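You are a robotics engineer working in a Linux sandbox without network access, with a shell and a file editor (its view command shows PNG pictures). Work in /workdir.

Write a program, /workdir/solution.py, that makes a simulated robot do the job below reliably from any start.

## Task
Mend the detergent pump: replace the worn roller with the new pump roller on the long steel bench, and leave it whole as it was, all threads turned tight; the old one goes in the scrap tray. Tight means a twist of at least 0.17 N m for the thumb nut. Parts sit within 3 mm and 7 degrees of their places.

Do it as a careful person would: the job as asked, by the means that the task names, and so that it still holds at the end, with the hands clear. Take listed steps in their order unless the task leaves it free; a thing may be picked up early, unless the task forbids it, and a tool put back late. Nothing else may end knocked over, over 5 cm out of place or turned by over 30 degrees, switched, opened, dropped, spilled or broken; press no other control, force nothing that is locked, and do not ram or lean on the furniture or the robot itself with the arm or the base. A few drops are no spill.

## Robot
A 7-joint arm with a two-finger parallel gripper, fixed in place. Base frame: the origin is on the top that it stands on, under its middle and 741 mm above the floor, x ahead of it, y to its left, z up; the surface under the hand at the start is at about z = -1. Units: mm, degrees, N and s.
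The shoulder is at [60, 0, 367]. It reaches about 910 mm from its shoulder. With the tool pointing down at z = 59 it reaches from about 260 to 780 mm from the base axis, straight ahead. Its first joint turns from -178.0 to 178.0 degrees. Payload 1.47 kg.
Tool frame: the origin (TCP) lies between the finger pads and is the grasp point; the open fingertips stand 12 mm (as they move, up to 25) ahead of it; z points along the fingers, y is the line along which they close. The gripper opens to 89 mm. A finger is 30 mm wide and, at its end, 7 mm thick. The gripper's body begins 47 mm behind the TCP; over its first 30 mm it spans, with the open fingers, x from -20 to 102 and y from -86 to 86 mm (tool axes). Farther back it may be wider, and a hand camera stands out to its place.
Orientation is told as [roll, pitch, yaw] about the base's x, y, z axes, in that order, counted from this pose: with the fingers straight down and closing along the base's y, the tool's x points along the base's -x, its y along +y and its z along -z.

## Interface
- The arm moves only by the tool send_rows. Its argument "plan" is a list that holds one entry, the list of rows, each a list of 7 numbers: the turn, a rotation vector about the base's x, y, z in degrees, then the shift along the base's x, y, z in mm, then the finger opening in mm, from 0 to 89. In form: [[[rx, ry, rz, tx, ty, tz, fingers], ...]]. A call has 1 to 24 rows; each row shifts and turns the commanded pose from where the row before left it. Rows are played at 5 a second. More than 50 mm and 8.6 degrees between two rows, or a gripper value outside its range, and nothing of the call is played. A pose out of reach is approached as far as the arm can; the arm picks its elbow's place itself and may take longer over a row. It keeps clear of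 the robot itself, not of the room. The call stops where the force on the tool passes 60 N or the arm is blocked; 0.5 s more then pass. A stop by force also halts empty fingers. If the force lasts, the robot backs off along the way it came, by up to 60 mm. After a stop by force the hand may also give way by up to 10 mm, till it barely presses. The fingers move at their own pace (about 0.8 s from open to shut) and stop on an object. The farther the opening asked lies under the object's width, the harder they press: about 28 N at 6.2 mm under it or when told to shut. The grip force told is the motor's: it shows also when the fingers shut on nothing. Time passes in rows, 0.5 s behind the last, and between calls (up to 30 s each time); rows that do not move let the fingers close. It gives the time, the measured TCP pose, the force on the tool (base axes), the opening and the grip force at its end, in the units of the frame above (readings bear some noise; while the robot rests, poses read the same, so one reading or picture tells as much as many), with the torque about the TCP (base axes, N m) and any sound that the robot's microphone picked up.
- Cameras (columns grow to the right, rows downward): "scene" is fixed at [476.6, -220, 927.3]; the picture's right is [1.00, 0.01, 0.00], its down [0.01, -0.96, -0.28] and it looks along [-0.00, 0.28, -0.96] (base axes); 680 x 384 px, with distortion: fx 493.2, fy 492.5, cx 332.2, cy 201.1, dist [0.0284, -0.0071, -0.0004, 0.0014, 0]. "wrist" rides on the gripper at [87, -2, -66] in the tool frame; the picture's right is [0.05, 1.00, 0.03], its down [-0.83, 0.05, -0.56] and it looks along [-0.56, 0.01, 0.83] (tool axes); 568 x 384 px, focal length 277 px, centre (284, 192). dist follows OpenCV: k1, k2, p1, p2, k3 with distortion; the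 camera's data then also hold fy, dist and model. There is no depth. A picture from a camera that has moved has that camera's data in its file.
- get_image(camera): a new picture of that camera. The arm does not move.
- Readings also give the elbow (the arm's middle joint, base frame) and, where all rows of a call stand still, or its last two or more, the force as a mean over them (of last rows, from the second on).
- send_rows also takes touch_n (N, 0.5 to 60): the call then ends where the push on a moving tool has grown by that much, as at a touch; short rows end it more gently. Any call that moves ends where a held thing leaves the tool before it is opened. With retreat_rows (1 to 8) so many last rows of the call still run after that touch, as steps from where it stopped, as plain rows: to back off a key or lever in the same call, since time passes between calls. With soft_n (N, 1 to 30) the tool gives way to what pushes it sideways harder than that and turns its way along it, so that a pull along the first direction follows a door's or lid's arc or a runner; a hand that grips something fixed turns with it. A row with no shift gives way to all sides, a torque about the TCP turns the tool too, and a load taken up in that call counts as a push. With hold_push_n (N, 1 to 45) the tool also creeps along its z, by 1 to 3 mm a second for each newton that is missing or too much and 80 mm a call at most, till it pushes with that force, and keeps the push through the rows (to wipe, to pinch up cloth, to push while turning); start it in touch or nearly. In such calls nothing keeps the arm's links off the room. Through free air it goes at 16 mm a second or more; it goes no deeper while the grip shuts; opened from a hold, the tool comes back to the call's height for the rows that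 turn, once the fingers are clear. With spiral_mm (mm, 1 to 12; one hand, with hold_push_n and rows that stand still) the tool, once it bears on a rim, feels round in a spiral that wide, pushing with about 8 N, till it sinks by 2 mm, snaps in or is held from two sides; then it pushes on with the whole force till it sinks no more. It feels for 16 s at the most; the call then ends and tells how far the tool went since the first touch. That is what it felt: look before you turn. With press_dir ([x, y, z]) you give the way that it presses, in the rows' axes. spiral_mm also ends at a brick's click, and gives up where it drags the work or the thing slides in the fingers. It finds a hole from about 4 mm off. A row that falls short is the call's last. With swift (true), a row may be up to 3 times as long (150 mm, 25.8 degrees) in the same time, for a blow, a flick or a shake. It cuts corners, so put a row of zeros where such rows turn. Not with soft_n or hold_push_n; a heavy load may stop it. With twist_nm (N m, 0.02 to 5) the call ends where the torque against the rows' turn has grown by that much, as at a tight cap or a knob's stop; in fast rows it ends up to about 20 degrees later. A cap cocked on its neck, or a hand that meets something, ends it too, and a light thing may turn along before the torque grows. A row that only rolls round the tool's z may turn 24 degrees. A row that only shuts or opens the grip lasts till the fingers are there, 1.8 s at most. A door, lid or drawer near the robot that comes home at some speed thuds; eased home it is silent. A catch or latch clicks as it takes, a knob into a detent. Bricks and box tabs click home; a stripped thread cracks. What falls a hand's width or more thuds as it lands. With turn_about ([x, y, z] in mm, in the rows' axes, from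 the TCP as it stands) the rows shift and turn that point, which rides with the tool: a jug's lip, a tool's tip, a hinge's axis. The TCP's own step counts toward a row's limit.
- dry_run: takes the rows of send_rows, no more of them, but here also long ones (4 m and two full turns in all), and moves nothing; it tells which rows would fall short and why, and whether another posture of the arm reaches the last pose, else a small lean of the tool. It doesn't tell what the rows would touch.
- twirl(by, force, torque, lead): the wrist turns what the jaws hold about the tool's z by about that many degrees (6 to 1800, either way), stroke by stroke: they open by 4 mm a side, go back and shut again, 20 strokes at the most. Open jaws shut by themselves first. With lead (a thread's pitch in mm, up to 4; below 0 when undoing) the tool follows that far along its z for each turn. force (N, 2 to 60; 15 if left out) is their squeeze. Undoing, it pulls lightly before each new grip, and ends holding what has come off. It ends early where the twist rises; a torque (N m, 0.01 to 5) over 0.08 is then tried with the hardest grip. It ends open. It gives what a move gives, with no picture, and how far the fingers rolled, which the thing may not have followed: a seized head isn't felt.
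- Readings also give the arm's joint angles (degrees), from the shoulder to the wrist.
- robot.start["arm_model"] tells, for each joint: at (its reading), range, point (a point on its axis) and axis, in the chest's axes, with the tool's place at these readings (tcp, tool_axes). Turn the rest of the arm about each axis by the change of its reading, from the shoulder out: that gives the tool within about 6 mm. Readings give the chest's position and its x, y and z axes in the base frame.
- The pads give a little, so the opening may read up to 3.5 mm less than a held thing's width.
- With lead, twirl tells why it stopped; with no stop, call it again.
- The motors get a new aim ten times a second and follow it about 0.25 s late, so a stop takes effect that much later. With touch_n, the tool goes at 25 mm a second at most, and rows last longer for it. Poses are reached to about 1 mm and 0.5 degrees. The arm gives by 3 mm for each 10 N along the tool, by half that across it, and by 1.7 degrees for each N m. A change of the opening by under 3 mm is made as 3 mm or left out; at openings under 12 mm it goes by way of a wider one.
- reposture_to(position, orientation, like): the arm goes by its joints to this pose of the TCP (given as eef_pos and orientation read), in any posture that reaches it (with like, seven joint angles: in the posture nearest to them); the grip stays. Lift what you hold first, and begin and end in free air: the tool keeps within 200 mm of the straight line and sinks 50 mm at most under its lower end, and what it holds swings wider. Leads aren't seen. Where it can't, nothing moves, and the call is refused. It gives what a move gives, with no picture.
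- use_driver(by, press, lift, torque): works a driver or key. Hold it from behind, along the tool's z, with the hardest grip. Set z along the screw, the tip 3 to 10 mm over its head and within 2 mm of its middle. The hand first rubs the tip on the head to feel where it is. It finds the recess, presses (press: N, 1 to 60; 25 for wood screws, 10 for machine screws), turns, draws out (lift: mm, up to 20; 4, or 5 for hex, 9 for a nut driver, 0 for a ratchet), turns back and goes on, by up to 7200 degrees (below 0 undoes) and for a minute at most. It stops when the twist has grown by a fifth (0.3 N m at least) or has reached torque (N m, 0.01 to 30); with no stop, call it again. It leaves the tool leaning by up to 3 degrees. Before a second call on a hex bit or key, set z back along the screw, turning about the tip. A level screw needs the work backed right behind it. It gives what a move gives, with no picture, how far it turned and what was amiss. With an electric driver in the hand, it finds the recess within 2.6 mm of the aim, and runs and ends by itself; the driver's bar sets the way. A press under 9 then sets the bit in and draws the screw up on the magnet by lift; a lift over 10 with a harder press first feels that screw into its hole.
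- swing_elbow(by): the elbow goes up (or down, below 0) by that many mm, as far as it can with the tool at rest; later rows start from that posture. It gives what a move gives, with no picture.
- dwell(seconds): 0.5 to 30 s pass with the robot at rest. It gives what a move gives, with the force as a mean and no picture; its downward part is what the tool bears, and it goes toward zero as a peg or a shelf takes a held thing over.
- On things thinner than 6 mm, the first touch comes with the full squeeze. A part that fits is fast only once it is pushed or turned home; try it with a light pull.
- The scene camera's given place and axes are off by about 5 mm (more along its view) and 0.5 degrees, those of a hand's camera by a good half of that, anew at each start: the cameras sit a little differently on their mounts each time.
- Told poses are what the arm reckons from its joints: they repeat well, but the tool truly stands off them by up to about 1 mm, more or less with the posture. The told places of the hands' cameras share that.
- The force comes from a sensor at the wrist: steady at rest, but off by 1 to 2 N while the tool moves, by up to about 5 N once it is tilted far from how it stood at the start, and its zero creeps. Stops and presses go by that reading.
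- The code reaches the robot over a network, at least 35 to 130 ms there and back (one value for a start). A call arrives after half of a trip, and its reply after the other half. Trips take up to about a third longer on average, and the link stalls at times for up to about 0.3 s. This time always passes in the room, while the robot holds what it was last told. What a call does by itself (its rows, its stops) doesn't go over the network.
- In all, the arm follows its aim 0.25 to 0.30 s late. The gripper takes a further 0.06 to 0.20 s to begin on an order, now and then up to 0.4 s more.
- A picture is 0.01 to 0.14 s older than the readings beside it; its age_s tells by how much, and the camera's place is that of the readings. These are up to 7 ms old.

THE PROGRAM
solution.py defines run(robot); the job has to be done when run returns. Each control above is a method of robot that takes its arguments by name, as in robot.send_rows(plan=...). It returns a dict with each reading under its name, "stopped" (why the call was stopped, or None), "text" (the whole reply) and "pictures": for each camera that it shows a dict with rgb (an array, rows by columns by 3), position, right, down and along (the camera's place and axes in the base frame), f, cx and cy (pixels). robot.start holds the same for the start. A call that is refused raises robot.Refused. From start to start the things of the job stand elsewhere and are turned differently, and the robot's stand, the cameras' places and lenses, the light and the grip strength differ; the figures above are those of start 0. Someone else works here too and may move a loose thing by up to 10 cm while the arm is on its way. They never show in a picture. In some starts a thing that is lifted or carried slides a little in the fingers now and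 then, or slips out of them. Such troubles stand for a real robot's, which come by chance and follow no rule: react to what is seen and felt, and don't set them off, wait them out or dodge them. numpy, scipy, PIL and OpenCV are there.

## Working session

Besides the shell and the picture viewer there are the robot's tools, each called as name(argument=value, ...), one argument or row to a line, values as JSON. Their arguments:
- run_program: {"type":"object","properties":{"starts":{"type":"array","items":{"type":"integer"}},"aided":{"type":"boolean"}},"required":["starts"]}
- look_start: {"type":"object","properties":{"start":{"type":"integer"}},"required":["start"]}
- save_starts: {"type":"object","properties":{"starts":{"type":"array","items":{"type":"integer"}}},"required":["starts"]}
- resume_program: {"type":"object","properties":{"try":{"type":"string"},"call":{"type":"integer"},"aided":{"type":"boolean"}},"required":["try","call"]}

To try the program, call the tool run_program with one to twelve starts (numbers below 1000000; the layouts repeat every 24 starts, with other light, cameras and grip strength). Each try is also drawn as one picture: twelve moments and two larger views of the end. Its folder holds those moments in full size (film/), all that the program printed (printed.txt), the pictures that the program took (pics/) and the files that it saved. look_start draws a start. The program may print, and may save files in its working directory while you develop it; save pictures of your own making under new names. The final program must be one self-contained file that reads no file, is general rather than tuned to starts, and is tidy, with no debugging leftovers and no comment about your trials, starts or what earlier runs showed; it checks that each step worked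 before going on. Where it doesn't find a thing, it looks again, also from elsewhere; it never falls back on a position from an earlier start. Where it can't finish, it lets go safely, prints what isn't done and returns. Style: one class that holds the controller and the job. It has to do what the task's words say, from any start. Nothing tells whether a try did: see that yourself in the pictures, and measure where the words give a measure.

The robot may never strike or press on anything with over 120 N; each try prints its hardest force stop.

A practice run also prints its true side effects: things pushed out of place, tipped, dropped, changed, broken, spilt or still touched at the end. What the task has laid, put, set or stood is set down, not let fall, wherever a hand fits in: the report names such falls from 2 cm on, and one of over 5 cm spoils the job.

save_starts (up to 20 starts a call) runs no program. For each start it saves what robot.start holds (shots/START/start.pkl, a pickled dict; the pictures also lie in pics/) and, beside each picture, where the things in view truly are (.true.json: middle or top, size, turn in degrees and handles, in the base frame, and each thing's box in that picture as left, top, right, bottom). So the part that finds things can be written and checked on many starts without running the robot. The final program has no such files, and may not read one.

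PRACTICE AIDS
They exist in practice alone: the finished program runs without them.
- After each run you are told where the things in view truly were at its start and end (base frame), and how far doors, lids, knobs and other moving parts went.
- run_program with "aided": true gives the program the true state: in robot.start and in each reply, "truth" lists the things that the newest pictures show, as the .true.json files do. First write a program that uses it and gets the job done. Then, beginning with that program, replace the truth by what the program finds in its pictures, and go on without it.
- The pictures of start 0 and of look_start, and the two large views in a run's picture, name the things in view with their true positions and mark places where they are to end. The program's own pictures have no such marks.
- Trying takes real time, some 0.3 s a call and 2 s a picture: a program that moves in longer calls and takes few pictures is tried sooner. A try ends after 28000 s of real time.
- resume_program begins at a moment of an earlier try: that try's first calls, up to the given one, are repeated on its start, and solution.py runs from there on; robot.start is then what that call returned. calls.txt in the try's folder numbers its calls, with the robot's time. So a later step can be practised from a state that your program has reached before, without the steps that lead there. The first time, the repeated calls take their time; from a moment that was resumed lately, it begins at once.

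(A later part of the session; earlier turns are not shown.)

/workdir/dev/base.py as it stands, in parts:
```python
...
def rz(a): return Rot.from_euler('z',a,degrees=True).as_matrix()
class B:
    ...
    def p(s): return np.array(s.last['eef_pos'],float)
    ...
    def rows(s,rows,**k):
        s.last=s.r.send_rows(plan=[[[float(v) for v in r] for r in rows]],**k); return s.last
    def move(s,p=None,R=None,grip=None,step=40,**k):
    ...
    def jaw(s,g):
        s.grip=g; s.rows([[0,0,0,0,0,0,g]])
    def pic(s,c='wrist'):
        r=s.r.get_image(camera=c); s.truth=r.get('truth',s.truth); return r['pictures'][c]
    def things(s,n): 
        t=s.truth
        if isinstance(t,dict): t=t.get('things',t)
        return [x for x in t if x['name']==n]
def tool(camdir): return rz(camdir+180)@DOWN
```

```bash
cd /workdir && cat dev/base.py > solution.py; cat >> solution.py <<'E'
def run(robot):
    import sys
    sys.stdout=open('log.txt','w',buffering=1)
    b=B(robot)
    c=b.things('pump cover')[0]; C=np.array(c['centre']); yaw=c['yaw']; P=rz(yaw)
    ns=sorted(b.things('thumb nut'),key=lambda x:-P[:,0]@x['centre'])
    def turn(a,dz=0,**k):
        n=int(np.ceil(abs(a)/24)); b.rows([[0,0,a/n,0,0,dz/n,b.grip]]*n,**k)
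    def st(tag,n):
        l=b.last; b.pic(); t=min(b.things('thumb nut'),key=lambda x:np.linalg.norm(np.array(x['centre'])-n)); cv=b.things('pump cover')[0]
        print(tag,'t',l['time'],'hand',l['orientation'][2],'F',l['wrist_force'],'Tz',l['ft_torque'][2],'nut-rel',t['yaw']-cv['yaw'],'pump',cv['yaw'],cv['centre'][:2],(l['stopped'] or '')[:90],l.get('fingers rolled'),[k for k in l if 'sound' in k])
    b.move([*b.p[:2],340]); turn(b.last['joint angles'][6])
    n=ns[0]; top=n['foot_top_z'][1]; n=np.array(n['centre'])
    b.move([*n[:2],340],step=48); b.move([*n[:2],top+35],grip=36,step=48)
    b.move([*n[:2],top+12]); b.move([*n[:2],top+12]); st('0',n)
    b.jaw(0); b.rows([[0,0,5,0,0,0,0]]*8); st('undo',n)
    for tq in (0.05,0.1,0.15,0.2,0.25,0.3,0.36,0.45):
        b.rows([[0,0,0,0,0,0,32],[0]*7]); b.rows([[0,0,-(2 if tq<0.06 else 1),0,0,0,0]]*(24 if tq<0.06 else 14),twist_nm=tq); st(tq,n)
    b.jaw(36); b.move(b.p+[0,0,30])
    n=ns[1]; top=n['foot_top_z'][1]; n=np.array(n['centre'])
    b.move([*n[:2],top+42]); b.move([*n[:2],top+12]); b.move([*n[:2],top+12]); st('1',n)
    b.last=robot.twirl(by=400,force=20,lead=0.8,torque=0.25); st('twirl',n); print(b.last['text'][-300:])
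    b.jaw(40); b.move(b.p+[0,0,50])
E
```

```text
(no output)
```

run_program(
  starts=[2,7,8,9],
  aided=true,
)

```text
start 2: the program ran to its end; ended at 64 s after 44 calls; force stops 0; side effects: none; picture: runs/007_start2/film.png
truly, at the start (base frame, mm): pump roller middle [247.0, -476.0, 58.0], turned -73.0 degrees; pump roller middle [259.0, -515.0, 58.0], turned -73.0 degrees; pump roller middle [194.0, -405.0, 10.0], turned 38.0 degrees; roller retainer middle [270.0, -490.0, 78.0], turned -73.0 degrees; pump cover middle [264.0, -492.0, 77.0], turned -73.0 degrees; thumb nut middle [246.0, -433.0, 105.0], turned 148.0 degrees; thumb nut middle [282.0, -551.0, 104.0], turned -73.0 degrees; worn roller middle [287.0, -485.0, 58.0], turned -73.0 degrees; scrap tray top [239.0, -670.0, 2.0], turned -90.0 degrees; tumbler middle [36.0, -590.0, 44.0], turned 105.0 degrees; pizza box left front ear middle [48.0, -789.0, 0.0], turned to 0.0 degrees (shut 90.0, open 0.0); detergent pump middle [254.0, -495.0, 50.0], turned -73.0 degrees
truly, at the end (base frame, mm): pump roller middle [284.0, -468.0, 58.0], turned -102.0 degrees; pump roller middle [276.0, -509.0, 58.0], turned -102.0 degrees; pump roller middle [194.0, -405.0, 10.0], turned 38.0 degrees; roller retainer middle [297.0, -492.0, 78.0], turned -102.0 degrees; pump cover middle [292.0, -491.0, 77.0], turned -102.0 degrees; thumb nut middle [304.0, -431.0, 105.0], turned 119.0 degrees; thumb nut middle [279.0, -551.0, 104.0], turned -124.0 degrees; scrap tray top [239.0, -670.0, 2.0], turned -90.0 degrees; detergent pump middle [281.0, -489.0, 50.0], turned -102.0 degrees; pivot pin middle [334.0, -261.0, 5.0], turned -175.0 degrees; leaflet middle [474.0, -490.0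, 131.0], turned -85.0 degrees; draw lever middle [246.0, -217.0, 30.0], turned -90.0 degrees; scrap tray middle [239.0, -670.0, 12.0], turned -90.0 degrees; tumbler middle [36.0, -590.0, 44.0], turned 105.0 degrees; draw lever middle [376.0, -198.0, 30.0], turned -80.0 degrees; pizza box left back ear middle [264.0, -771.0, 0.0], turned to 0.0 degrees (shut 90.0, open 0.0)
truly, parts that move: pizza box left front ear turns from 90 (shut) to 0 (open) degrees: 0 at the start, 0 to 0 on the way, 0 at the end; pizza box left back ear turns from 90 (shut) to 0 (open) degrees: 0 at the start, 0 to 0 on the way, 0 at the end; pizza box left lid wing turns from 90 (shut) to 0 (open) degrees: 0 at the start, 0 to 0 on the way, 0 at the end; pizza box left side turns from 90 (shut) to 0 (open) degrees: 0 at the start, 0 to 0 on the way, 0 at the end

start 7: the program ran to its end; ended at 98 s after 44 calls; force stops 0; side effects: none; picture: runs/007_start7/film.png
truly, at the start (base frame, mm): pump roller middle [516.0, -336.0, 49.0], turned -65.0 degrees; pump roller middle [288.0, -305.0, 3.0], turned 138.0 degrees; pump roller middle [556.0, -340.0, 49.0], turned -65.0 degrees; roller retainer middle [540.0, -347.0, 69.0], turned -65.0 degrees; pump cover middle [535.0, -350.0, 68.0], turned -65.0 degrees; thumb nut middle [509.0, -295.0, 96.0], turned 138.0 degrees; thumb nut middle [560.0, -404.0, 96.0], turned -168.0 degrees; worn roller middle [533.0, -373.0, 49.0], turned -65.0 degrees; scrap tray top [624.0, -483.0, -5.0], turned 54.0 degrees; detergent pump middle [525.0, -354.0, 42.0], turned -65.0 degrees; draw lever middle [390.0, -108.0, 23.0], turned -68.0 degrees
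truly, at the end (base frame, mm): pump roller middle [515.0, -336.0, 49.0], turned -65.0 degrees; pump roller middle [288.0, -305.0, 3.0], turned 138.0 degrees; pump roller middle [555.0, -340.0, 49.0], turned -65.0 degrees; roller retainer middle [539.0, -347.0, 69.0], turned -65.0 degrees; pump cover middle [534.0, -349.0, 68.0], turned -65.0 degrees; thumb nut middle [508.0, -295.0, 95.0], turned 98.0 degrees; thumb nut middle [559.0, -404.0, 96.0], turned 86.0 degrees; worn roller middle [532.0, -373.0, 49.0], turned -65.0 degrees; scrap tray top [624.0, -483.0, -5.0], turned 54.0 degrees; detergent pump middle [524.0, -354.0, 42.0], turned -65.0 degrees; leaflet middle [712.0, -210.0, 124.0], turned -49.0 degrees; pivot pin middle [470.0, -104.0, -2.0], turned -137.0 degrees; draw lever middle [390.0, -108.0, 23.0], turned -68.0 degrees; scrap tray middle [624.0, -483.0, 5.0], turned 54.0 degrees; draw lever middle [446.0, -53.0, 23.0], turned -69.0 degrees; draw lever middle [506.0, -15.0, 23.0], turned -58.0 degrees
truly, parts that move: pizza box left back ear turns from 90 (shut) to 0 (open) degrees: 0 at the start, 0 to 0 on the way, 0 at the end; pizza box left side turns from 90 (shut) to 0 (open) degrees: 0 at the start, 0 to 0 on the way, 0 at the end; pizza box left lid wing turns from 90 (shut) to 0 (open) degrees: 0 at the start, 0 to 0 on the way, 0 at the end

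start 8: the program ran to its end; ended at 87 s after 44 calls; force stops 0; side effects: none; picture: runs/007_start8/film.png
truly, at the start (base frame, mm): pump roller middle [285.0, -291.0, 5.0], turned 54.0 degrees; pump roller middle [480.0, -339.0, 52.0], turned -61.0 degrees; pump roller middle [502.0, -304.0, 52.0], turned -61.0 degrees; roller retainer middle [486.0, -313.0, 73.0], turned -61.0 degrees; pump cover middle [481.0, -316.0, 72.0], turned -61.0 degrees; thumb nut middle [451.0, -262.0, 99.0], turned 178.0 degrees; thumb nut middle [510.0, -369.0, 99.0], turned -61.0 degrees; worn roller middle [461.0, -303.0, 52.0], turned -61.0 degrees; scrap tray top [632.0, -400.0, -3.0], turned 128.0 degrees; detergent pump middle [471.0, -321.0, 45.0], turned -61.0 degrees
truly, at the end (base frame, mm): pump roller middle [285.0, -291.0, 5.0], turned 54.0 degrees; pump roller middle [480.0, -339.0, 52.0], turned -61.0 degrees; pump roller middle [501.0, -304.0, 52.0], turned -61.0 degrees; roller retainer middle [486.0, -313.0, 73.0], turned -61.0 degrees; pump cover middle [481.0, -316.0, 72.0], turned -61.0 degrees; thumb nut middle [451.0, -262.0, 99.0], turned -73.0 degrees; thumb nut middle [511.0, -369.0, 99.0], turned -92.0 degrees; worn roller middle [460.0, -303.0, 52.0], turned -61.0 degrees; scrap tray top [632.0, -400.0, -3.0], turned 128.0 degrees; detergent pump middle [471.0, -321.0, 45.0], turned -61.0 degrees; pivot pin middle [440.0, -57.0, 0.0], turned -144.0 degrees; leaflet middle [682.0, -174.0, 126.0], turned -54.0 degrees; draw lever middle [357.0, -60.0, 25.0], turned -70.0 degrees; scrap tray middle [632.0, -400.0, 7.0], turned 128.0 degrees; draw lever middle [419.0, 9.0, 25.0], turned -68.0 degrees; pizza box left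 back ear middle [648.0, -528.0, -5.0], turned to 0.0 degrees (shut 90.0, open 0.0)
truly, parts that move: pizza box left back ear turns from 90 (shut) to 0 (open) degrees: 0 at the start, 0 to 0 on the way, 0 at the end; pizza box left side turns from 90 (shut) to 0 (open) degrees: 0 at the start, 0 to 0 on the way, 0 at the end; pizza box left lid wing turns from 90 (shut) to 0 (open) degrees: 0 at the start, 0 to 0 on the way, 0 at the end; pizza box left front ear turns from 90 (shut) to 0 (open) degrees: 0 at the start, 0 to 0 on the way, 0 at the end

start 9: the program ran to its end; ended at 92 s after 44 calls; force stops 0; side effects: none; picture: runs/007_start9/film.png
truly, at the start (base frame, mm): pump roller middle [112.0, 618.0, 58.0], turned 56.0 degrees; pump roller middle [61.0, 716.0, 11.0], turned 156.0 degrees; pump roller middle [93.0, 655.0, 58.0], turned 56.0 degrees; roller retainer middle [108.0, 645.0, 79.0], turned 56.0 degrees; pump cover middle [113.0, 642.0, 78.0], turned 56.0 degrees; thumb nut middle [79.0, 590.0, 105.0], turned 56.0 degrees; thumb nut middle [147.0, 693.0, 107.0], turned 169.0 degrees; worn roller middle [135.0, 652.0, 58.0], turned 57.0 degrees; scrap tray top [234.0, 766.0, 3.0], turned 69.0 degrees
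truly, at the end (base frame, mm): pump roller middle [112.0, 618.0, 58.0], turned 56.0 degrees; pump roller middle [61.0, 716.0, 11.0], turned 156.0 degrees; pump roller middle [93.0, 655.0, 58.0], turned 56.0 degrees; roller retainer middle [108.0, 645.0, 79.0], turned 56.0 degrees; pump cover middle [113.0, 642.0, 78.0], turned 56.0 degrees; thumb nut middle [79.0, 590.0, 105.0], turned 35.0 degrees; thumb nut middle [148.0, 693.0, 106.0], turned 66.0 degrees; worn roller middle [135.0, 652.0, 58.0], turned 56.0 degrees; scrap tray top [234.0, 766.0, 3.0], turned 69.0 degrees; detergent pump middle [123.0, 636.0, 51.0], turned 56.0 degrees; leaflet middle [-69.0, 763.0, 131.0], turned 59.0 degrees; pivot pin middle [-90.0, 495.0, 5.0], turned -31.0 degrees; draw lever middle [-40.0, 396.0, 31.0], turned 55.0 degrees; scrap tray middle [234.0, 766.0, 13.0], turned 69.0 degrees; draw lever middle [-139.0, 468.0, 31.0], turned 68.0 degrees; pizza box left back ear middle [265.0, 868.0, 0.0], turned to 0.0 degrees (shut 90.0, open 0.0)
truly, parts that move: pizza box left back ear turns from 90 (shut) to 0 (open) degrees: 0 at the start, 0 to 0 on the way, 0 at the end; pizza box left side turns from 90 (shut) to 0 (open) degrees: 0 at the start, 0 to 0 on the way, 0 at the end; pizza box left lid wing turns from 90 (shut) to 0 (open) degrees: 0 at the start, 0 to 0 on the way, 0 at the end
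```

```bash
cd /workdir/runs; for d in $(ls -d * | tail -4); do ls -l --time-style=full-iso $d/printed.txt $d/solution.py | cut -c40-; cat $d/log.txt | sed 's/the torque grew by the amount asked.*e / /' | grep -v "^chest\|^elbow\|^joint" | cut -c1-200; done
```

```text
5 05:25:03.998811833 +0000 007_start2/printed.txt
5 05:25:03.704225609 +0000 007_start2/solution.py
0 t 8.0 hand 75.8 F [0.2, -0.2, 0.1] Tz 0.0 nut-rel 0.0 pump -73.0 [264.0, -492.0]  None []
undo t 11.8 hand 116.1 F [-0.5, 0.0, 2.8] Tz -0.02 nut-rel 40.0 pump -73.0 [264.0, -492.0]  None []
0.05 t 17.6 hand 83.8 F [0.5, 0.2, 0.2] Tz 0.03 nut-rel 8.0 pump -73.0 [264.0, -492.0] stopped in row 17:  []
0.1 t 22.4 hand 78.0 F [-1.6, 0.0, 2.7] Tz -0.05 nut-rel 3.0 pump -73.0 [264.0, -493.0] stopped in row 7:  []
0.15 t 29.1 hand 64.7 F [-2.2, 0.8, 0.7] Tz 0.01 nut-rel -9.0 pump -74.0 [263.0, -493.0] stopped in row 14:  []
0.2 t 34.7 hand 51.2 F [-3.1, 3.3, 1.8] Tz 0.21 nut-rel -15.0 pump -81.0 [270.0, -490.0]  None []
0.25 t 37.9 hand 49.6 F [-0.5, 1.4, 1.0] Tz -0.16 nut-rel -16.0 pump -82.0 [271.0, -491.0] stopped in row 3:  []
0.3 t 40.7 hand 48.4 F [-0.4, 0.7, 1.9] Tz -0.23 nut-rel -17.0 pump -82.0 [271.0, -491.0] stopped in row 4:  []
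0.36 t 46.2 hand 34.7 F [-1.8, 2.4, -0.1] Tz 0.15 nut-rel -20.0 pump -91.0 [279.0, -489.0]  None []
0.45 t 53.6 hand 21.3 F [-1.5, 4.0, 1.4] Tz 0.13 nut-rel -22.0 pump -102.0 [292.0, -491.0]  None []
1 t 59.2 hand 20.7 F [-0.1, 0.1, 0.1] Tz 0.0 nut-rel 221.0 pump -102.0 [292.0, -491.0]  None []
twirl t 61.8 hand 20.7 F [0.0, -0.1, 0.1] Tz 0.0 nut-rel 221.0 pump -102.0 [292.0, -491.0] the jaws are shut, and hold nothing 0.0 []
, 0.0]
opening: 0.0
grip_force: 23.0
fingers rolled: 0.0
strokes: 0
stopped: the jaws are shut, and hold nothing
5 05:24:59.252173888 +0000 007_start7/printed.txt
5 05:24:58.993649640 +0000 007_start7/solution.py
0 t 8.2 hand 116.4 F [-0.1, 0.0, -0.2] Tz 0.0 nut-rel -103.0 pump -65.0 [535.0, -350.0]  None []
undo t 11.9 hand 156.2 F [0.4, 0.4, 0.2] Tz -0.01 nut-rel -63.0 pump -65.0 [535.0, -350.0]  None []
0.05 t 22.6 hand 108.6 F [-0.2, 0.0, -0.1] Tz 0.03 nut-rel -111.0 pump -65.0 [535.0, -350.0]  None []
0.1 t 27.6 hand 94.2 F [-0.1, -0.1, 0.2] Tz 0.03 nut-rel 235.0 pump -65.0 [535.0, -350.0]  None []
0.15 t 32.8 hand 80.6 F [0.0, 0.0, -0.1] Tz 0.02 nut-rel 222.0 pump -65.0 [535.0, -350.0]  None []
0.2 t 37.8 hand 66.3 F [0.2, -0.1, 0.2] Tz 0.02 nut-rel 207.0 pump -65.0 [535.0, -350.0]  None []
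0.25 t 43.7 hand 52.4 F [0.4, -0.4, -0.2] Tz 0.03 nut-rel 193.0 pump -65.0 [534.0, -350.0]  None []
0.3 t 49.6 hand 38.4 F [-0.8, 0.2, 2.6] Tz 0.02 nut-rel 179.0 pump -65.0 [534.0, -350.0]  None []
0.36 t 55.5 hand 24.2 F [1.1, -1.3, -2.3] Tz 0.02 nut-rel 165.0 pump -65.0 [534.0, -350.0]  None []
0.45 t 61.6 hand 10.4 F [-0.8, 0.7, 1.9] Tz 0.02 nut-rel 151.0 pump -65.0 [534.0, -350.0]  None []
1 t 67.2 hand 10.4 F [0.0, -0.2, -0.1] Tz 0.0 nut-rel 203.0 pump -65.0 [534.0, -350.0]  None []
twirl t 95.7 hand -29.9 F [-0.1, -0.2, -0.3] Tz 0.0 nut-rel 163.0 pump -65.0 [534.0, -349.0]  400.0 []
0.14, -0.14, -0.25]
ft_torque: [0.04, -0.02, 0.0]
opening: 37.9
grip_force: 0.1
fingers rolled: 400.0
strokes: 3
5 05:25:04.854992838 +0000 007_start8/printed.txt
5 05:25:04.597187634 +0000 007_start8/solution.py
0 t 7.8 hand 111.5 F [0.4, 0.0, -0.3] Tz 0.0 nut-rel 0.0 pump -61.0 [481.0, -316.0]  None []
undo t 11.4 hand 151.8 F [2.8, 1.5, -0.2] Tz -0.01 nut-rel 40.0 pump -61.0 [481.0, -316.0]  None []
0.05 t 17.7 hand 116.9 F [0.8, 2.7, 0.2] Tz 0.07 nut-rel 6.0 pump -61.0 [481.0, -316.0] stopped in row 19:  []
0.1 t 22.9 hand 110.6 F [1.0, -0.2, -0.3] Tz 0.08 nut-rel 1.0 pump -61.0 [481.0, -316.0] stopped in row 8:  []
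0.15 t 28.8 hand 101.2 F [0.7, 0.3, -0.2] Tz 0.05 nut-rel -6.0 pump -61.0 [481.0, -316.0] stopped in row 11:  []
0.2 t 35.7 hand 89.7 F [1.5, -0.4, -0.4] Tz 0.02 nut-rel -16.0 pump -61.0 [481.0, -316.0] stopped in row 13:  []
0.25 t 43.5 hand 76.6 F [0.4, 0.0, -0.1] Tz 0.34 nut-rel -26.0 pump -61.0 [481.0, -316.0]  None []
0.3 t 46.3 hand 74.9 F [0.4, 0.3, 0.3] Tz -0.23 nut-rel -27.0 pump -61.0 [481.0, -316.0] stopped in row 3:  []
0.36 t 49.2 hand 74.8 F [0.9, -0.4, -0.3] Tz -0.01 nut-rel -28.0 pump -61.0 [481.0, -316.0] stopped in row 3:  []
0.45 t 53.6 hand 69.7 F [0.5, 0.7, 0.0] Tz -0.14 nut-rel -32.0 pump -61.0 [481.0, -316.0] stopped in row 8:  []
1 t 58.9 hand 69.8 F [0.3, -0.1, -0.2] Tz 0.01 nut-rel 239.0 pump -61.0 [481.0, -316.0]  None []
twirl t 84.8 hand 62.1 F [0.5, 0.0, -0.4] Tz 0.0 nut-rel -12.0 pump -61.0 [481.0, -316.0] the twist at the wrist rose to the torque asked for 224.0 []
.9
grip_force: 0.0
fingers rolled: 224.0
strokes: 4
stopped: the twist at the wrist rose to the torque asked for
5 05:24:59.230010442 +0000 007_start9/printed.txt
5 05:24:58.966057193 +0000 007_start9/solution.py
0 t 10.4 hand -135.7 F [0.3, 0.0, -0.1] Tz 0.0 nut-rel 113.0 pump 56.0 [113.0, 642.0]  None []
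undo t 14.0 hand -96.0 F [2.3, -1.7, 0.5] Tz -0.01 nut-rel -207.0 pump 57.0 [113.0, 642.0]  None []
0.05 t 22.5 hand -143.9 F [2.6, 0.6, 0.3] Tz 0.01 nut-rel 105.0 pump 57.0 [113.0, 642.0]  None []
0.1 t 27.5 hand -157.7 F [0.2, 0.6, 0.2] Tz -0.02 nut-rel 93.0 pump 56.0 [113.0, 642.0]  None []
0.15 t 32.4 hand -171.6 F [0.5, 0.0, 0.4] Tz 0.0 nut-rel 79.0 pump 56.0 [113.0, 642.0]  None []
0.2 t 37.5 hand 174.4 F [0.5, 0.1, 0.2] Tz 0.02 nut-rel 65.0 pump 56.0 [113.0, 642.0]  None []
0.25 t 42.5 hand 160.3 F [0.8, 4.7, 0.2] Tz 0.03 nut-rel 51.0 pump 56.0 [113.0, 642.0]  None []
0.3 t 47.8 hand 146.2 F [1.1, 3.7, 0.2] Tz 0.02 nut-rel 37.0 pump 56.0 [113.0, 642.0]  None []
0.36 t 53.2 hand 132.4 F [2.0, 6.1, 0.1] Tz 0.02 nut-rel 24.0 pump 56.0 [113.0, 642.0]  None []
0.45 t 58.5 hand 118.3 F [1.4, 4.6, 0.3] Tz 0.02 nut-rel 10.0 pump 56.0 [113.0, 642.0]  None []
1 t 67.3 hand 118.2 F [0.3, 0.0, 0.2] Tz 0.0 nut-rel 0.0 pump 56.0 [113.0, 642.0]  None []
twirl t 89.6 hand -39.4 F [0.4, -0.1, 0.3] Tz 0.0 nut-rel -21.0 pump 56.0 [113.0, 642.0] the twist at the wrist rose to the torque asked for 31.0 []
 39.1
grip_force: 0.2
fingers rolled: 31.0
strokes: 2
stopped: the twist at the wrist rose to the torque asked for
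```

```bash
cd /workdir
cat > dev/v0.py <<'E'
import numpy as np, cv2, json
from PIL import Image
from scipy.spatial.transform import Rotation as Rot
from scipy.optimize import least_squares
def rz(a): return Rot.from_euler('z',a,degrees=True).as_matrix()
def load(f):
    d=json.load(open(f.replace('.png','.json'))); d['rgb']=np.array(Image.open(f).convert('RGB')); return d
def cam(d,fix=np.zeros(6)):
    A=np.array([d['right'],d['down'],d['along']],float)
    return np.array(d['position'])+A.T@fix[:3], Rot.from_rotvec(fix[3:],degrees=True).as_matrix()@A
def proj(d,P,fix=np.zeros(6)):
    c,A=cam(d,fix); q=(P-c)@A.T
    return q[...,:2]/q[...,2:]*d['f']+[d['cx'],d['cy']]
E
cat > dev/crop.py <<'E'
import sys
from PIL import Image,ImageDraw
# crop.py out scale file x0 y0 x1 y1 [file x0 y0 x1 y1 ...]
out,sc=sys.argv[1],int(sys.argv[2]); a=sys.argv[3:]; ims=[]
while a:
    f=a[0]; b=[int(v) for v in a[1:5]]; a=a[5:]
    i=Image.open(f).convert('RGB').crop(b); i=i.resize((i.width*sc,i.height*sc),Image.BICUBIC).point(lambda v:255*(v/255)**0.7); ims.append(i)
W=Image.new('RGB',(sum(i.width for i in ims),max(i.height for i in ims))); x=0
for i in ims: W.paste(i,(x,0)); x+=i.width
W.save(out)
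E
P=runs/005_start0/pics; python3 dev/crop.py dev/a.png 4 $P/130_wrist.png 190 0 390 260 $P/077_wrist.png 210 60 360 320 runs/003_start0/pics/018_wrist.png 320 120 420 380
```

```text
(no output)
```

View /workdir/dev/a.png

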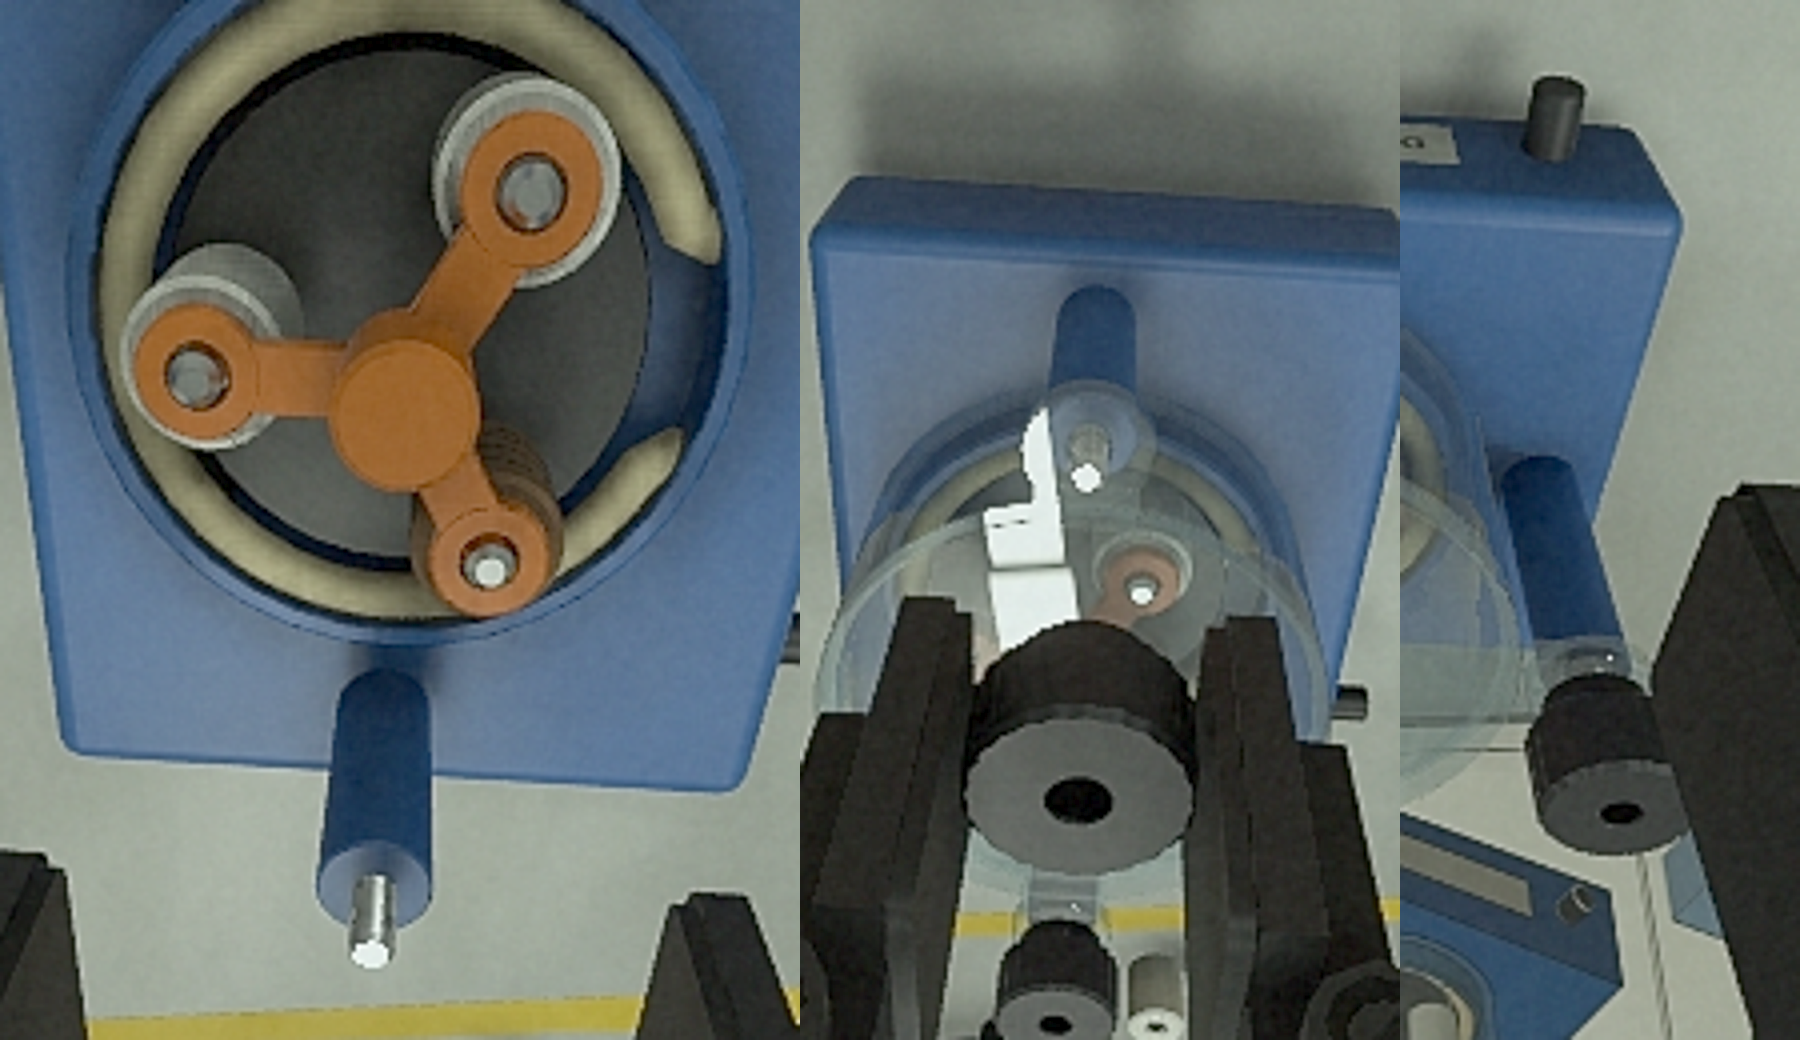

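```bash
cd /workdir && cat > dev/p1_camera.py <<'E'

# ---------------------------------------------------------------- geometry and cameras

def rz(deg):
    c, s = np.cos(np.radians(deg)), np.sin(np.radians(deg))
    return np.array([[c, -s, 0.0], [s, c, 0.0], [0.0, 0.0, 1.0]])


def rotation(vector):
    return Rot.from_rotvec(np.asarray(vector, float), degrees=True).as_matrix()


def wrap(deg, period=360.0):
    return (deg + period / 2) % period - period / 2


def bearing(v):
    return float(np.degrees(np.arctan2(v[1], v[0])))


def unit(v):
    return v / np.maximum(np.linalg.norm(v, axis=-1, keepdims=True), 1e-9)


def apart(a, b):
    """Distance between two points as seen from above."""
    return float(np.hypot(a[0] - b[0], a[1] - b[1]))


def upright(heading):
    """Tool axes with the fingers down and the camera's side towards this heading."""
    return rz(heading + 180) @ FINGERS_DOWN


def make_view(picture, fix=None):
    """A picture with its camera and the channels in which edges are sought."""
    rgb = cv2.GaussianBlur(np.asarray(picture["rgb"], np.float32), (0, 0), 0.6)
    axes = np.array([picture["right"], picture["down"], picture["along"]], float)
    view = {
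        "rgb": rgb,
        "channels": np.dstack([rgb.mean(2), rgb[..., 2] - rgb[..., 0]]),
        "told": (np.array(picture["position"], float), axes),
        "focal": np.array([picture["f"], picture.get("fy", picture["f"])], float),
        "centre": np.array([picture["cx"], picture["cy"]], float) - 0.5,
        "dist": picture.get("dist"),
        "hidden": np.zeros(rgb.shape[:2], np.uint8),
    }
    return corrected(view, np.zeros(6) if fix is None else fix)


def corrected(view, fix):
    """The view with its camera shifted by fix[:3] and turned by fix[3:], in camera axes."""
    eye, axes = view["told"]
    return dict(view, eye=eye + axes.T @ fix[:3], axes=rotation(fix[3:]) @ axes)


def project(view, points):
    q = (np.asarray(points, float) - view["eye"]) @ view["axes"].T
    xy = np.clip(q[..., :2] / np.maximum(q[..., 2:], 1e-3), -2.0, 2.0)
    if view["dist"] is not None:
        k1, k2, p1, p2, k3 = view["dist"]
        x, y = xy[..., 0], xy[..., 1]
        r2 = np.minimum(x * x + y * y, 1.5)
        gain = 1 + r2 * (k1 + r2 * (k2 + r2 * k3))
        xy = np.stack([x * gain + 2 * p1 * x * y + p2 * (r2 + 2 * x * x),
                       y * gain + 2 * p2 * x * y + p1 * (r2 + 2 * y * y)], -1)
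    return xy * view["focal"] + view["centre"]


def on_plane(view, pixel, z):
    """Roughly where a pixel's ray meets the level z."""
    ray = np.append((np.asarray(pixel, float) - view["centre"]) / view["focal"], 1.0) @ view["axes"]
    return view["eye"] + ray * (z - view["eye"][2]) / min(ray[2], -1e-3)


def sample(image, pixels, outside=0.0):
    flat = np.asarray(pixels, np.float32).reshape(-1, 2)
    grid = np.pad(flat, ((0, -len(flat) % 1024), (0, 0))).reshape(-1, 1024, 2)
    values = cv2.remap(image, grid, None, cv2.INTER_LINEAR, borderValue=(outside,) * 4)
    return values.reshape(-1, *image.shape[2:])[:len(flat)].reshape(pixels.shape[:-1] + image.shape[2:])


def in_sight(view, pixels, border=3):
    size = np.array(view["rgb"].shape[1::-1])
    inside = np.all((pixels > border) & (pixels < size - 1 - border), -1)
    return inside & (sample(view["hidden"], pixels) == 0)


def ground_grid(centre, half, step, z):
    ticks = np.arange(-half, half + step / 2, step)
    x, y = np.meshgrid(centre[0] + ticks, centre[1] + ticks)
    return np.dstack([x, y, np.full(x.shape, float(z))])

E
cat > dev/p2_edges.py <<'E'

# ---------------------------------------------------------------- outlines and their fit
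# An outline has a row for each edge point: place, tangent, outward direction, channel,
# polarity (1: the channel is higher inside, -1: lower, 0: either) and whether it shows.

def edge_rows(place, tangent, outward, channel, polarity, shows=True):
    rows = np.empty((len(place), 12))
    rows[:, 0:3], rows[:, 3:6], rows[:, 6:9] = place, tangent, outward
    rows[:, 9], rows[:, 10], rows[:, 11] = channel, polarity, shows
    return rows


def rim(centre, radius, channel, polarity, count=32):
    angle = np.arange(count) * 2 * np.pi / count
    c, s, zero = np.cos(angle), np.sin(angle), np.zeros(count)
    outward = np.stack([c, s, zero], 1)
    return edge_rows(centre + radius * outward, np.stack([-s, c, zero], 1), outward, channel, polarity)


def flanks(top, radius, height, eye, channel, polarity, count=6):
    towards = (eye - top)[:2]
    spread = np.arccos(min(1.0, radius / max(np.hypot(*towards), 1e-6)))
    angle = np.repeat(np.arctan2(towards[1], towards[0]) + np.array([-spread, spread]), count)
    outward = np.stack([np.cos(angle), np.sin(angle), 0 * angle], 1)
    drop = np.tile(np.linspace(0.1, 0.9, count), 2)[:, None] * height * UP
    return edge_rows(top + radius * outward - drop, UP, outward, channel, polarity, spread > 1.1)


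def drum(top, radius, height, eye, channel, polarity, foot=True):
    """A standing cylinder: its top rim, its flanks and the near side of its foot."""
    top = np.asarray(top, float)
    upper = rim(top, radius, channel, polarity)
    facing = np.sum(unit(eye - upper[:, :3]) * upper[:, 6:9], 1)
    near = facing > 0.12
    upper[near, 9:11] = LIGHT, 1
    upper[:, 11] = near | (facing < 0.0)
    lower = rim(top - height * UP, radius, channel, polarity)
    lower[:, 11] = near & foot
    return np.vstack([upper, lower, flanks(top, radius, height, eye, channel, polarity)])


def slab(low, high, fillet, eye, channel, polarity, count=16):
    """The silhouette of a box with rounded edges, without its lower edges."""
    low, high = np.array(low, float) + fillet, np.array(high, float) - fillet
    rows = []
    for along in range(3):
        a, b = (along + 1) % 3, (along + 2) % 3
        for side_a, side_b in ((1, 1), (1, -1), (-1, 1), (-1, -1)):
            side = np.zeros(3)
            side[a], side[b] = side_a, side_b
            if side[2] < 0:
                continue
            place = np.tile(np.where(side > 0, high, low), (count if along < 2 else count // 3, 1))
            place[:, along] = np.linspace(low[along] + 1, high[along] - 1, len(place))
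            sight = place[0] - eye
            outward = np.zeros(3)
            outward[a], outward[b] = -sight[b], sight[a]
            outward = unit(outward * np.sign(outward @ side))
            shows = outward[a] * side_a > 0 and outward[b] * side_b > 0
            rows.append(edge_rows(place + fillet * outward, np.eye(3)[along], outward, channel, polarity, shows))
    return np.vstack(rows)


def placed(model, view, origin, axes, scale):
    """A model's outline in the base frame, as that view would see it."""
    rows = model(axes.T @ (view["eye"] - origin) / scale)
    rows[:, :9] = (rows[:, :9].reshape(-1, 3) @ axes.T).reshape(-1, 9)
    rows[:, :3] = origin + scale * rows[:, :3]
    return rows


def image_normals(view, rows):
    pixels = project(view, rows[:, :3])
    tangent = unit(project(view, rows[:, :3] + 0.1 * rows[:, 3:6]) - pixels)
    normal = tangent[:, ::-1] * [1, -1]
    outward = project(view, rows[:, :3] + 0.1 * rows[:, 6:9]) - pixels
    return pixels, normal * np.where(np.sum(normal * outward, 1) < 0, -1, 1)[:, None]


def edge_strength(view, rows, pixels, normal):
    """The step of each row's channel across the edge, and the step that counts as a clear one."""
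    inner = sample(view["channels"], pixels - 0.8 * normal)
    outer = sample(view["channels"], pixels + 0.8 * normal)
    step = np.where(rows[:, 9] == LIGHT, (inner - outer)[..., 0], (inner - outer)[..., 1])
    step = np.where(rows[:, 10] == 0, np.abs(step), step * rows[:, 10])
    return step, 2.5 + 0.02 * (inner + outer)[..., 0]


def match_edges(view, rows, span):
    """For each row the nearby edge in the picture (span in pixels), its normal and a weight."""
    pixels, normal = image_normals(view, rows)
    offsets = np.arange(-span - 0.5, span + 0.6, 0.5)
    step, clear = edge_strength(view, rows, pixels + offsets[:, None, None] * normal, normal)
    peak = (step[1:-1] >= step[:-2]) & (step[1:-1] >= step[2:])
    merit = np.sqrt(np.maximum(step / clear, 0))[1:-1] * peak
    best = np.argmax(merit * np.exp(-0.5 * (offsets[1:-1, None] / (0.7 * span)) ** 2), 0)
    index = np.arange(len(rows))
    before, here, after = (step[best + k, index] for k in range(3))
    shift = np.clip(0.5 * (after - before) / np.maximum(2 * here - before - after, 1e-6), -1, 1)
    found = pixels + (offsets[best + 1] + 0.5 * shift)[:, None] * normal
    visible = (rows[:, 11] > 0) & in_sight(view, pixels)
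    weight = np.clip(merit[best, index] ** 2 - 0.5, 0, 1) * visible * in_sight(view, found)
    return found, normal, weight, visible


def fit(scene, guess, spread, spans=(6, 3, 2), prior=None):
    """Fits the parameters of scene(x), a list of (view, outline), to the pictures' edges.

    Returns them, and for each outline the share of its visible points that lie on an edge.
    """
    x = np.array(guess, float)
    prior = x.copy() if prior is None else np.asarray(prior, float)
    spread = np.asarray(spread, float)

    def misses(at):
        pixels = np.vstack([project(view, rows[:, :3]) for view, rows in scene(at)])
        return np.sum((pixels - found) * normal, 1)

    for span in spans:
        matches = [match_edges(view, rows, span) for view, rows in scene(x)]
        found, normal, weight, visible = (np.concatenate(part) for part in zip(*matches))
        miss = misses(x)
        slope = np.stack([(misses(x + 1e-3 * step) - miss) / 1e-3 for step in np.diag(spread)], 1)
        change = np.zeros(len(x))
        for tolerance in np.geomspace(0.6 * span, 0.2 * span, 8):
            trust = weight / (1 + ((miss + slope @ change) / tolerance) ** 2) ** 2
            change = -np.linalg.solve(slope.T @ (trust[:, None] * slope) + np.eye(len(x)),
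                                      slope.T @ (trust * miss) + (x - prior) / spread)
        x += change * spread
    cuts = np.cumsum([len(match[2]) for match in matches])[:-1]
    good = np.split(weight * (np.abs(misses(x)) < 1.0), cuts)
    return x, [g.sum() / max(v.sum(), 12) for g, v in zip(good, np.split(visible, cuts))]


def edge_scores(view, rows, shifts):
    """How well the outline lies on edges when it is moved by each of these shifts."""
    rows = rows[rows[:, 11] > 0]
    normal = image_normals(view, rows)[1]
    pixels = project(view, rows[:, :3] + shifts[:, None])
    step, clear = edge_strength(view, rows, pixels, 1.4 * normal)
    seen = in_sight(view, pixels)
    return np.sum(np.tanh(step / (2 * clear)) * seen, 1) / np.maximum(seen.sum(1), 0.6 * len(rows))

E
cat > dev/geo.py <<'E'
import numpy as np, cv2, json
from PIL import Image
from scipy.spatial.transform import Rotation as Rot
UP=np.array([0,0,1.]); LIGHT,BLUE=0,1; FINGERS_DOWN=np.diag([-1.,1,-1])
exec(open('/workdir/dev/p1_camera.py').read()); exec(open('/workdir/dev/p2_edges.py').read())
from v0 import load
G=dict(hx=75,y0=-65,y1=55,h=36,fil=4,stud=60,pr=7.3,ph=88,nr=12.5,nh=13,nt=113,nt2=113,hole=3.6,kr=10,kt=110.5,kh=17,pin=23.3,rr=7.2,rh=3.5,rt=73,hr=7.3,ht=85.5,ror=9.7,rot=69,br=41.5,bt=43,cr=48,ct=93)
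K=list(G)
def model(g,closed):
    def m(eye):
        r=[slab((-g['hx'],g['y0'],-10),(g['hx'],g['y1'],g['h']),g['fil'],eye,BLUE,1)]
        r[0][r[0][:,2]<6,11]=0
        for s in(-1,1):
            if closed:
                t=np.array([s*g['stud'],0,g['nt' if s>0 else 'nt2']]); r+=[drum(t,g['nr'],g['nh'],eye,LIGHT,-1),rim(t,g['hole'],LIGHT,-1,16)]
            else:
                t=np.array([s*g['stud'],0,g['ph']]); r+=[drum(t,g['pr'],g['ph']-g['h'],eye,LIGHT,-1)]
        if closed: r+=[drum([0,0,g['kt']],g['kr'],g['kh'],eye,LIGHT,-1),rim(np.array([0,0,g['ct']]),g['cr'],LIGHT,0)]
        else:
            for a in(90,210,330):
                c=rz(a)@[g['pin'],0,g['rt']]; r+=[rim(c,g['rr'],BLUE,-1),rim(c,g['rh'],BLUE,1,16)]
                if a!=210: r+=[rim(np.r_[c[:2],g['rot']],g['ror'],LIGHT,1)]
            r+=[drum([0,0,g['ht']],g['hr'],10,eye,BLUE,-1,False),rim(np.array([0,0,g['bt']]),g['br'],BLUE,-1)]
        return np.vstack(r)
    return m
fs=[(f'../runs/003_start0/pics/{n:03d}_wrist.png',1) for n in(7,10,12,15,18)]+[(f'../runs/005_start0/pics/{n:03d}_wrist.png',0) for n in(128,130,132,134)]
V=[(make_view(load(f)),c) for f,c in fs]
def scene(x):
    g=dict(zip(K,x[13:])); o=[]
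    for v,c in V:
        v=corrected(v,x[:6]); p=x[6:9] if c else x[9:12]
        o.append((v,placed(model(g,c),v,np.r_[p[:2],x[12]],rz(p[2]),0.99)))
    return o
def draw(v,rows,sc=2):
    im=cv2.resize(np.clip(255*(v['rgb']/255)**.7,0,255).astype(np.uint8),None,fx=sc,fy=sc,interpolation=cv2.INTER_CUBIC)
    for p in project(v,rows[rows[:,11]>0,:3]): cv2.circle(im,tuple(np.round((p+.5)*sc-.5).astype(int).tolist()),1,(0,255,0),-1)
    return im
if __name__=='__main__':
    x=np.r_[np.zeros(6),479,76,-22,479,76,-22,-1.2,list(G.values())]
    sp=np.r_[2,2,3,.3,.3,.3,2,2,1,2,2,1,.01,[2]*len(K)]
    x,q=fit(scene,x,sp,(10,8,6,6,4,4,3,2,2))
    print(np.round(x[:13],2),np.round(q,2)); print({k:round(float(v),2) for k,v in zip(K,x[13:])})
    S=scene(x); Image.fromarray(np.vstack([np.hstack([draw(*S[i])[:700,280:900] for i in r]) for r in((1,3,4),(5,6,8))])).save('a.png')
E
cd dev && time python3 geo.py
```

```text
[ 8.9000e-01  1.6900e+00  3.2500e+00 -8.0000e-02  9.0000e-02  5.0000e-01
  4.7858e+02  7.5870e+01 -2.1640e+01  4.7879e+02  7.5920e+01 -2.1530e+01
 -1.2000e+00] [0.82 0.73 0.81 0.74 0.73 0.78 0.85 0.8  0.45]
{'hx': 74.58, 'y0': -63.0, 'y1': 55.37, 'h': 41.24, 'fil': 4.19, 'stud': 59.59, 'pr': 7.57, 'ph': 87.01, 'nr': 12.32, 'nh': 11.54, 'nt': 111.65, 'nt2': 111.51, 'hole': 3.32, 'kr': 9.52, 'kt': 107.6, 'kh': 15.02, 'pin': 23.07, 'rr': 7.21, 'rh': 3.69, 'rt': 71.83, 'hr': 7.65, 'ht': 83.53, 'ror': 9.7, 'rot': 67.37, 'br': 39.56, 'bt': 50.47, 'cr': 47.47, 'ct': 91.9}
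real	0m4.041s
user	0m4.855s
sys	0m0.181s
```

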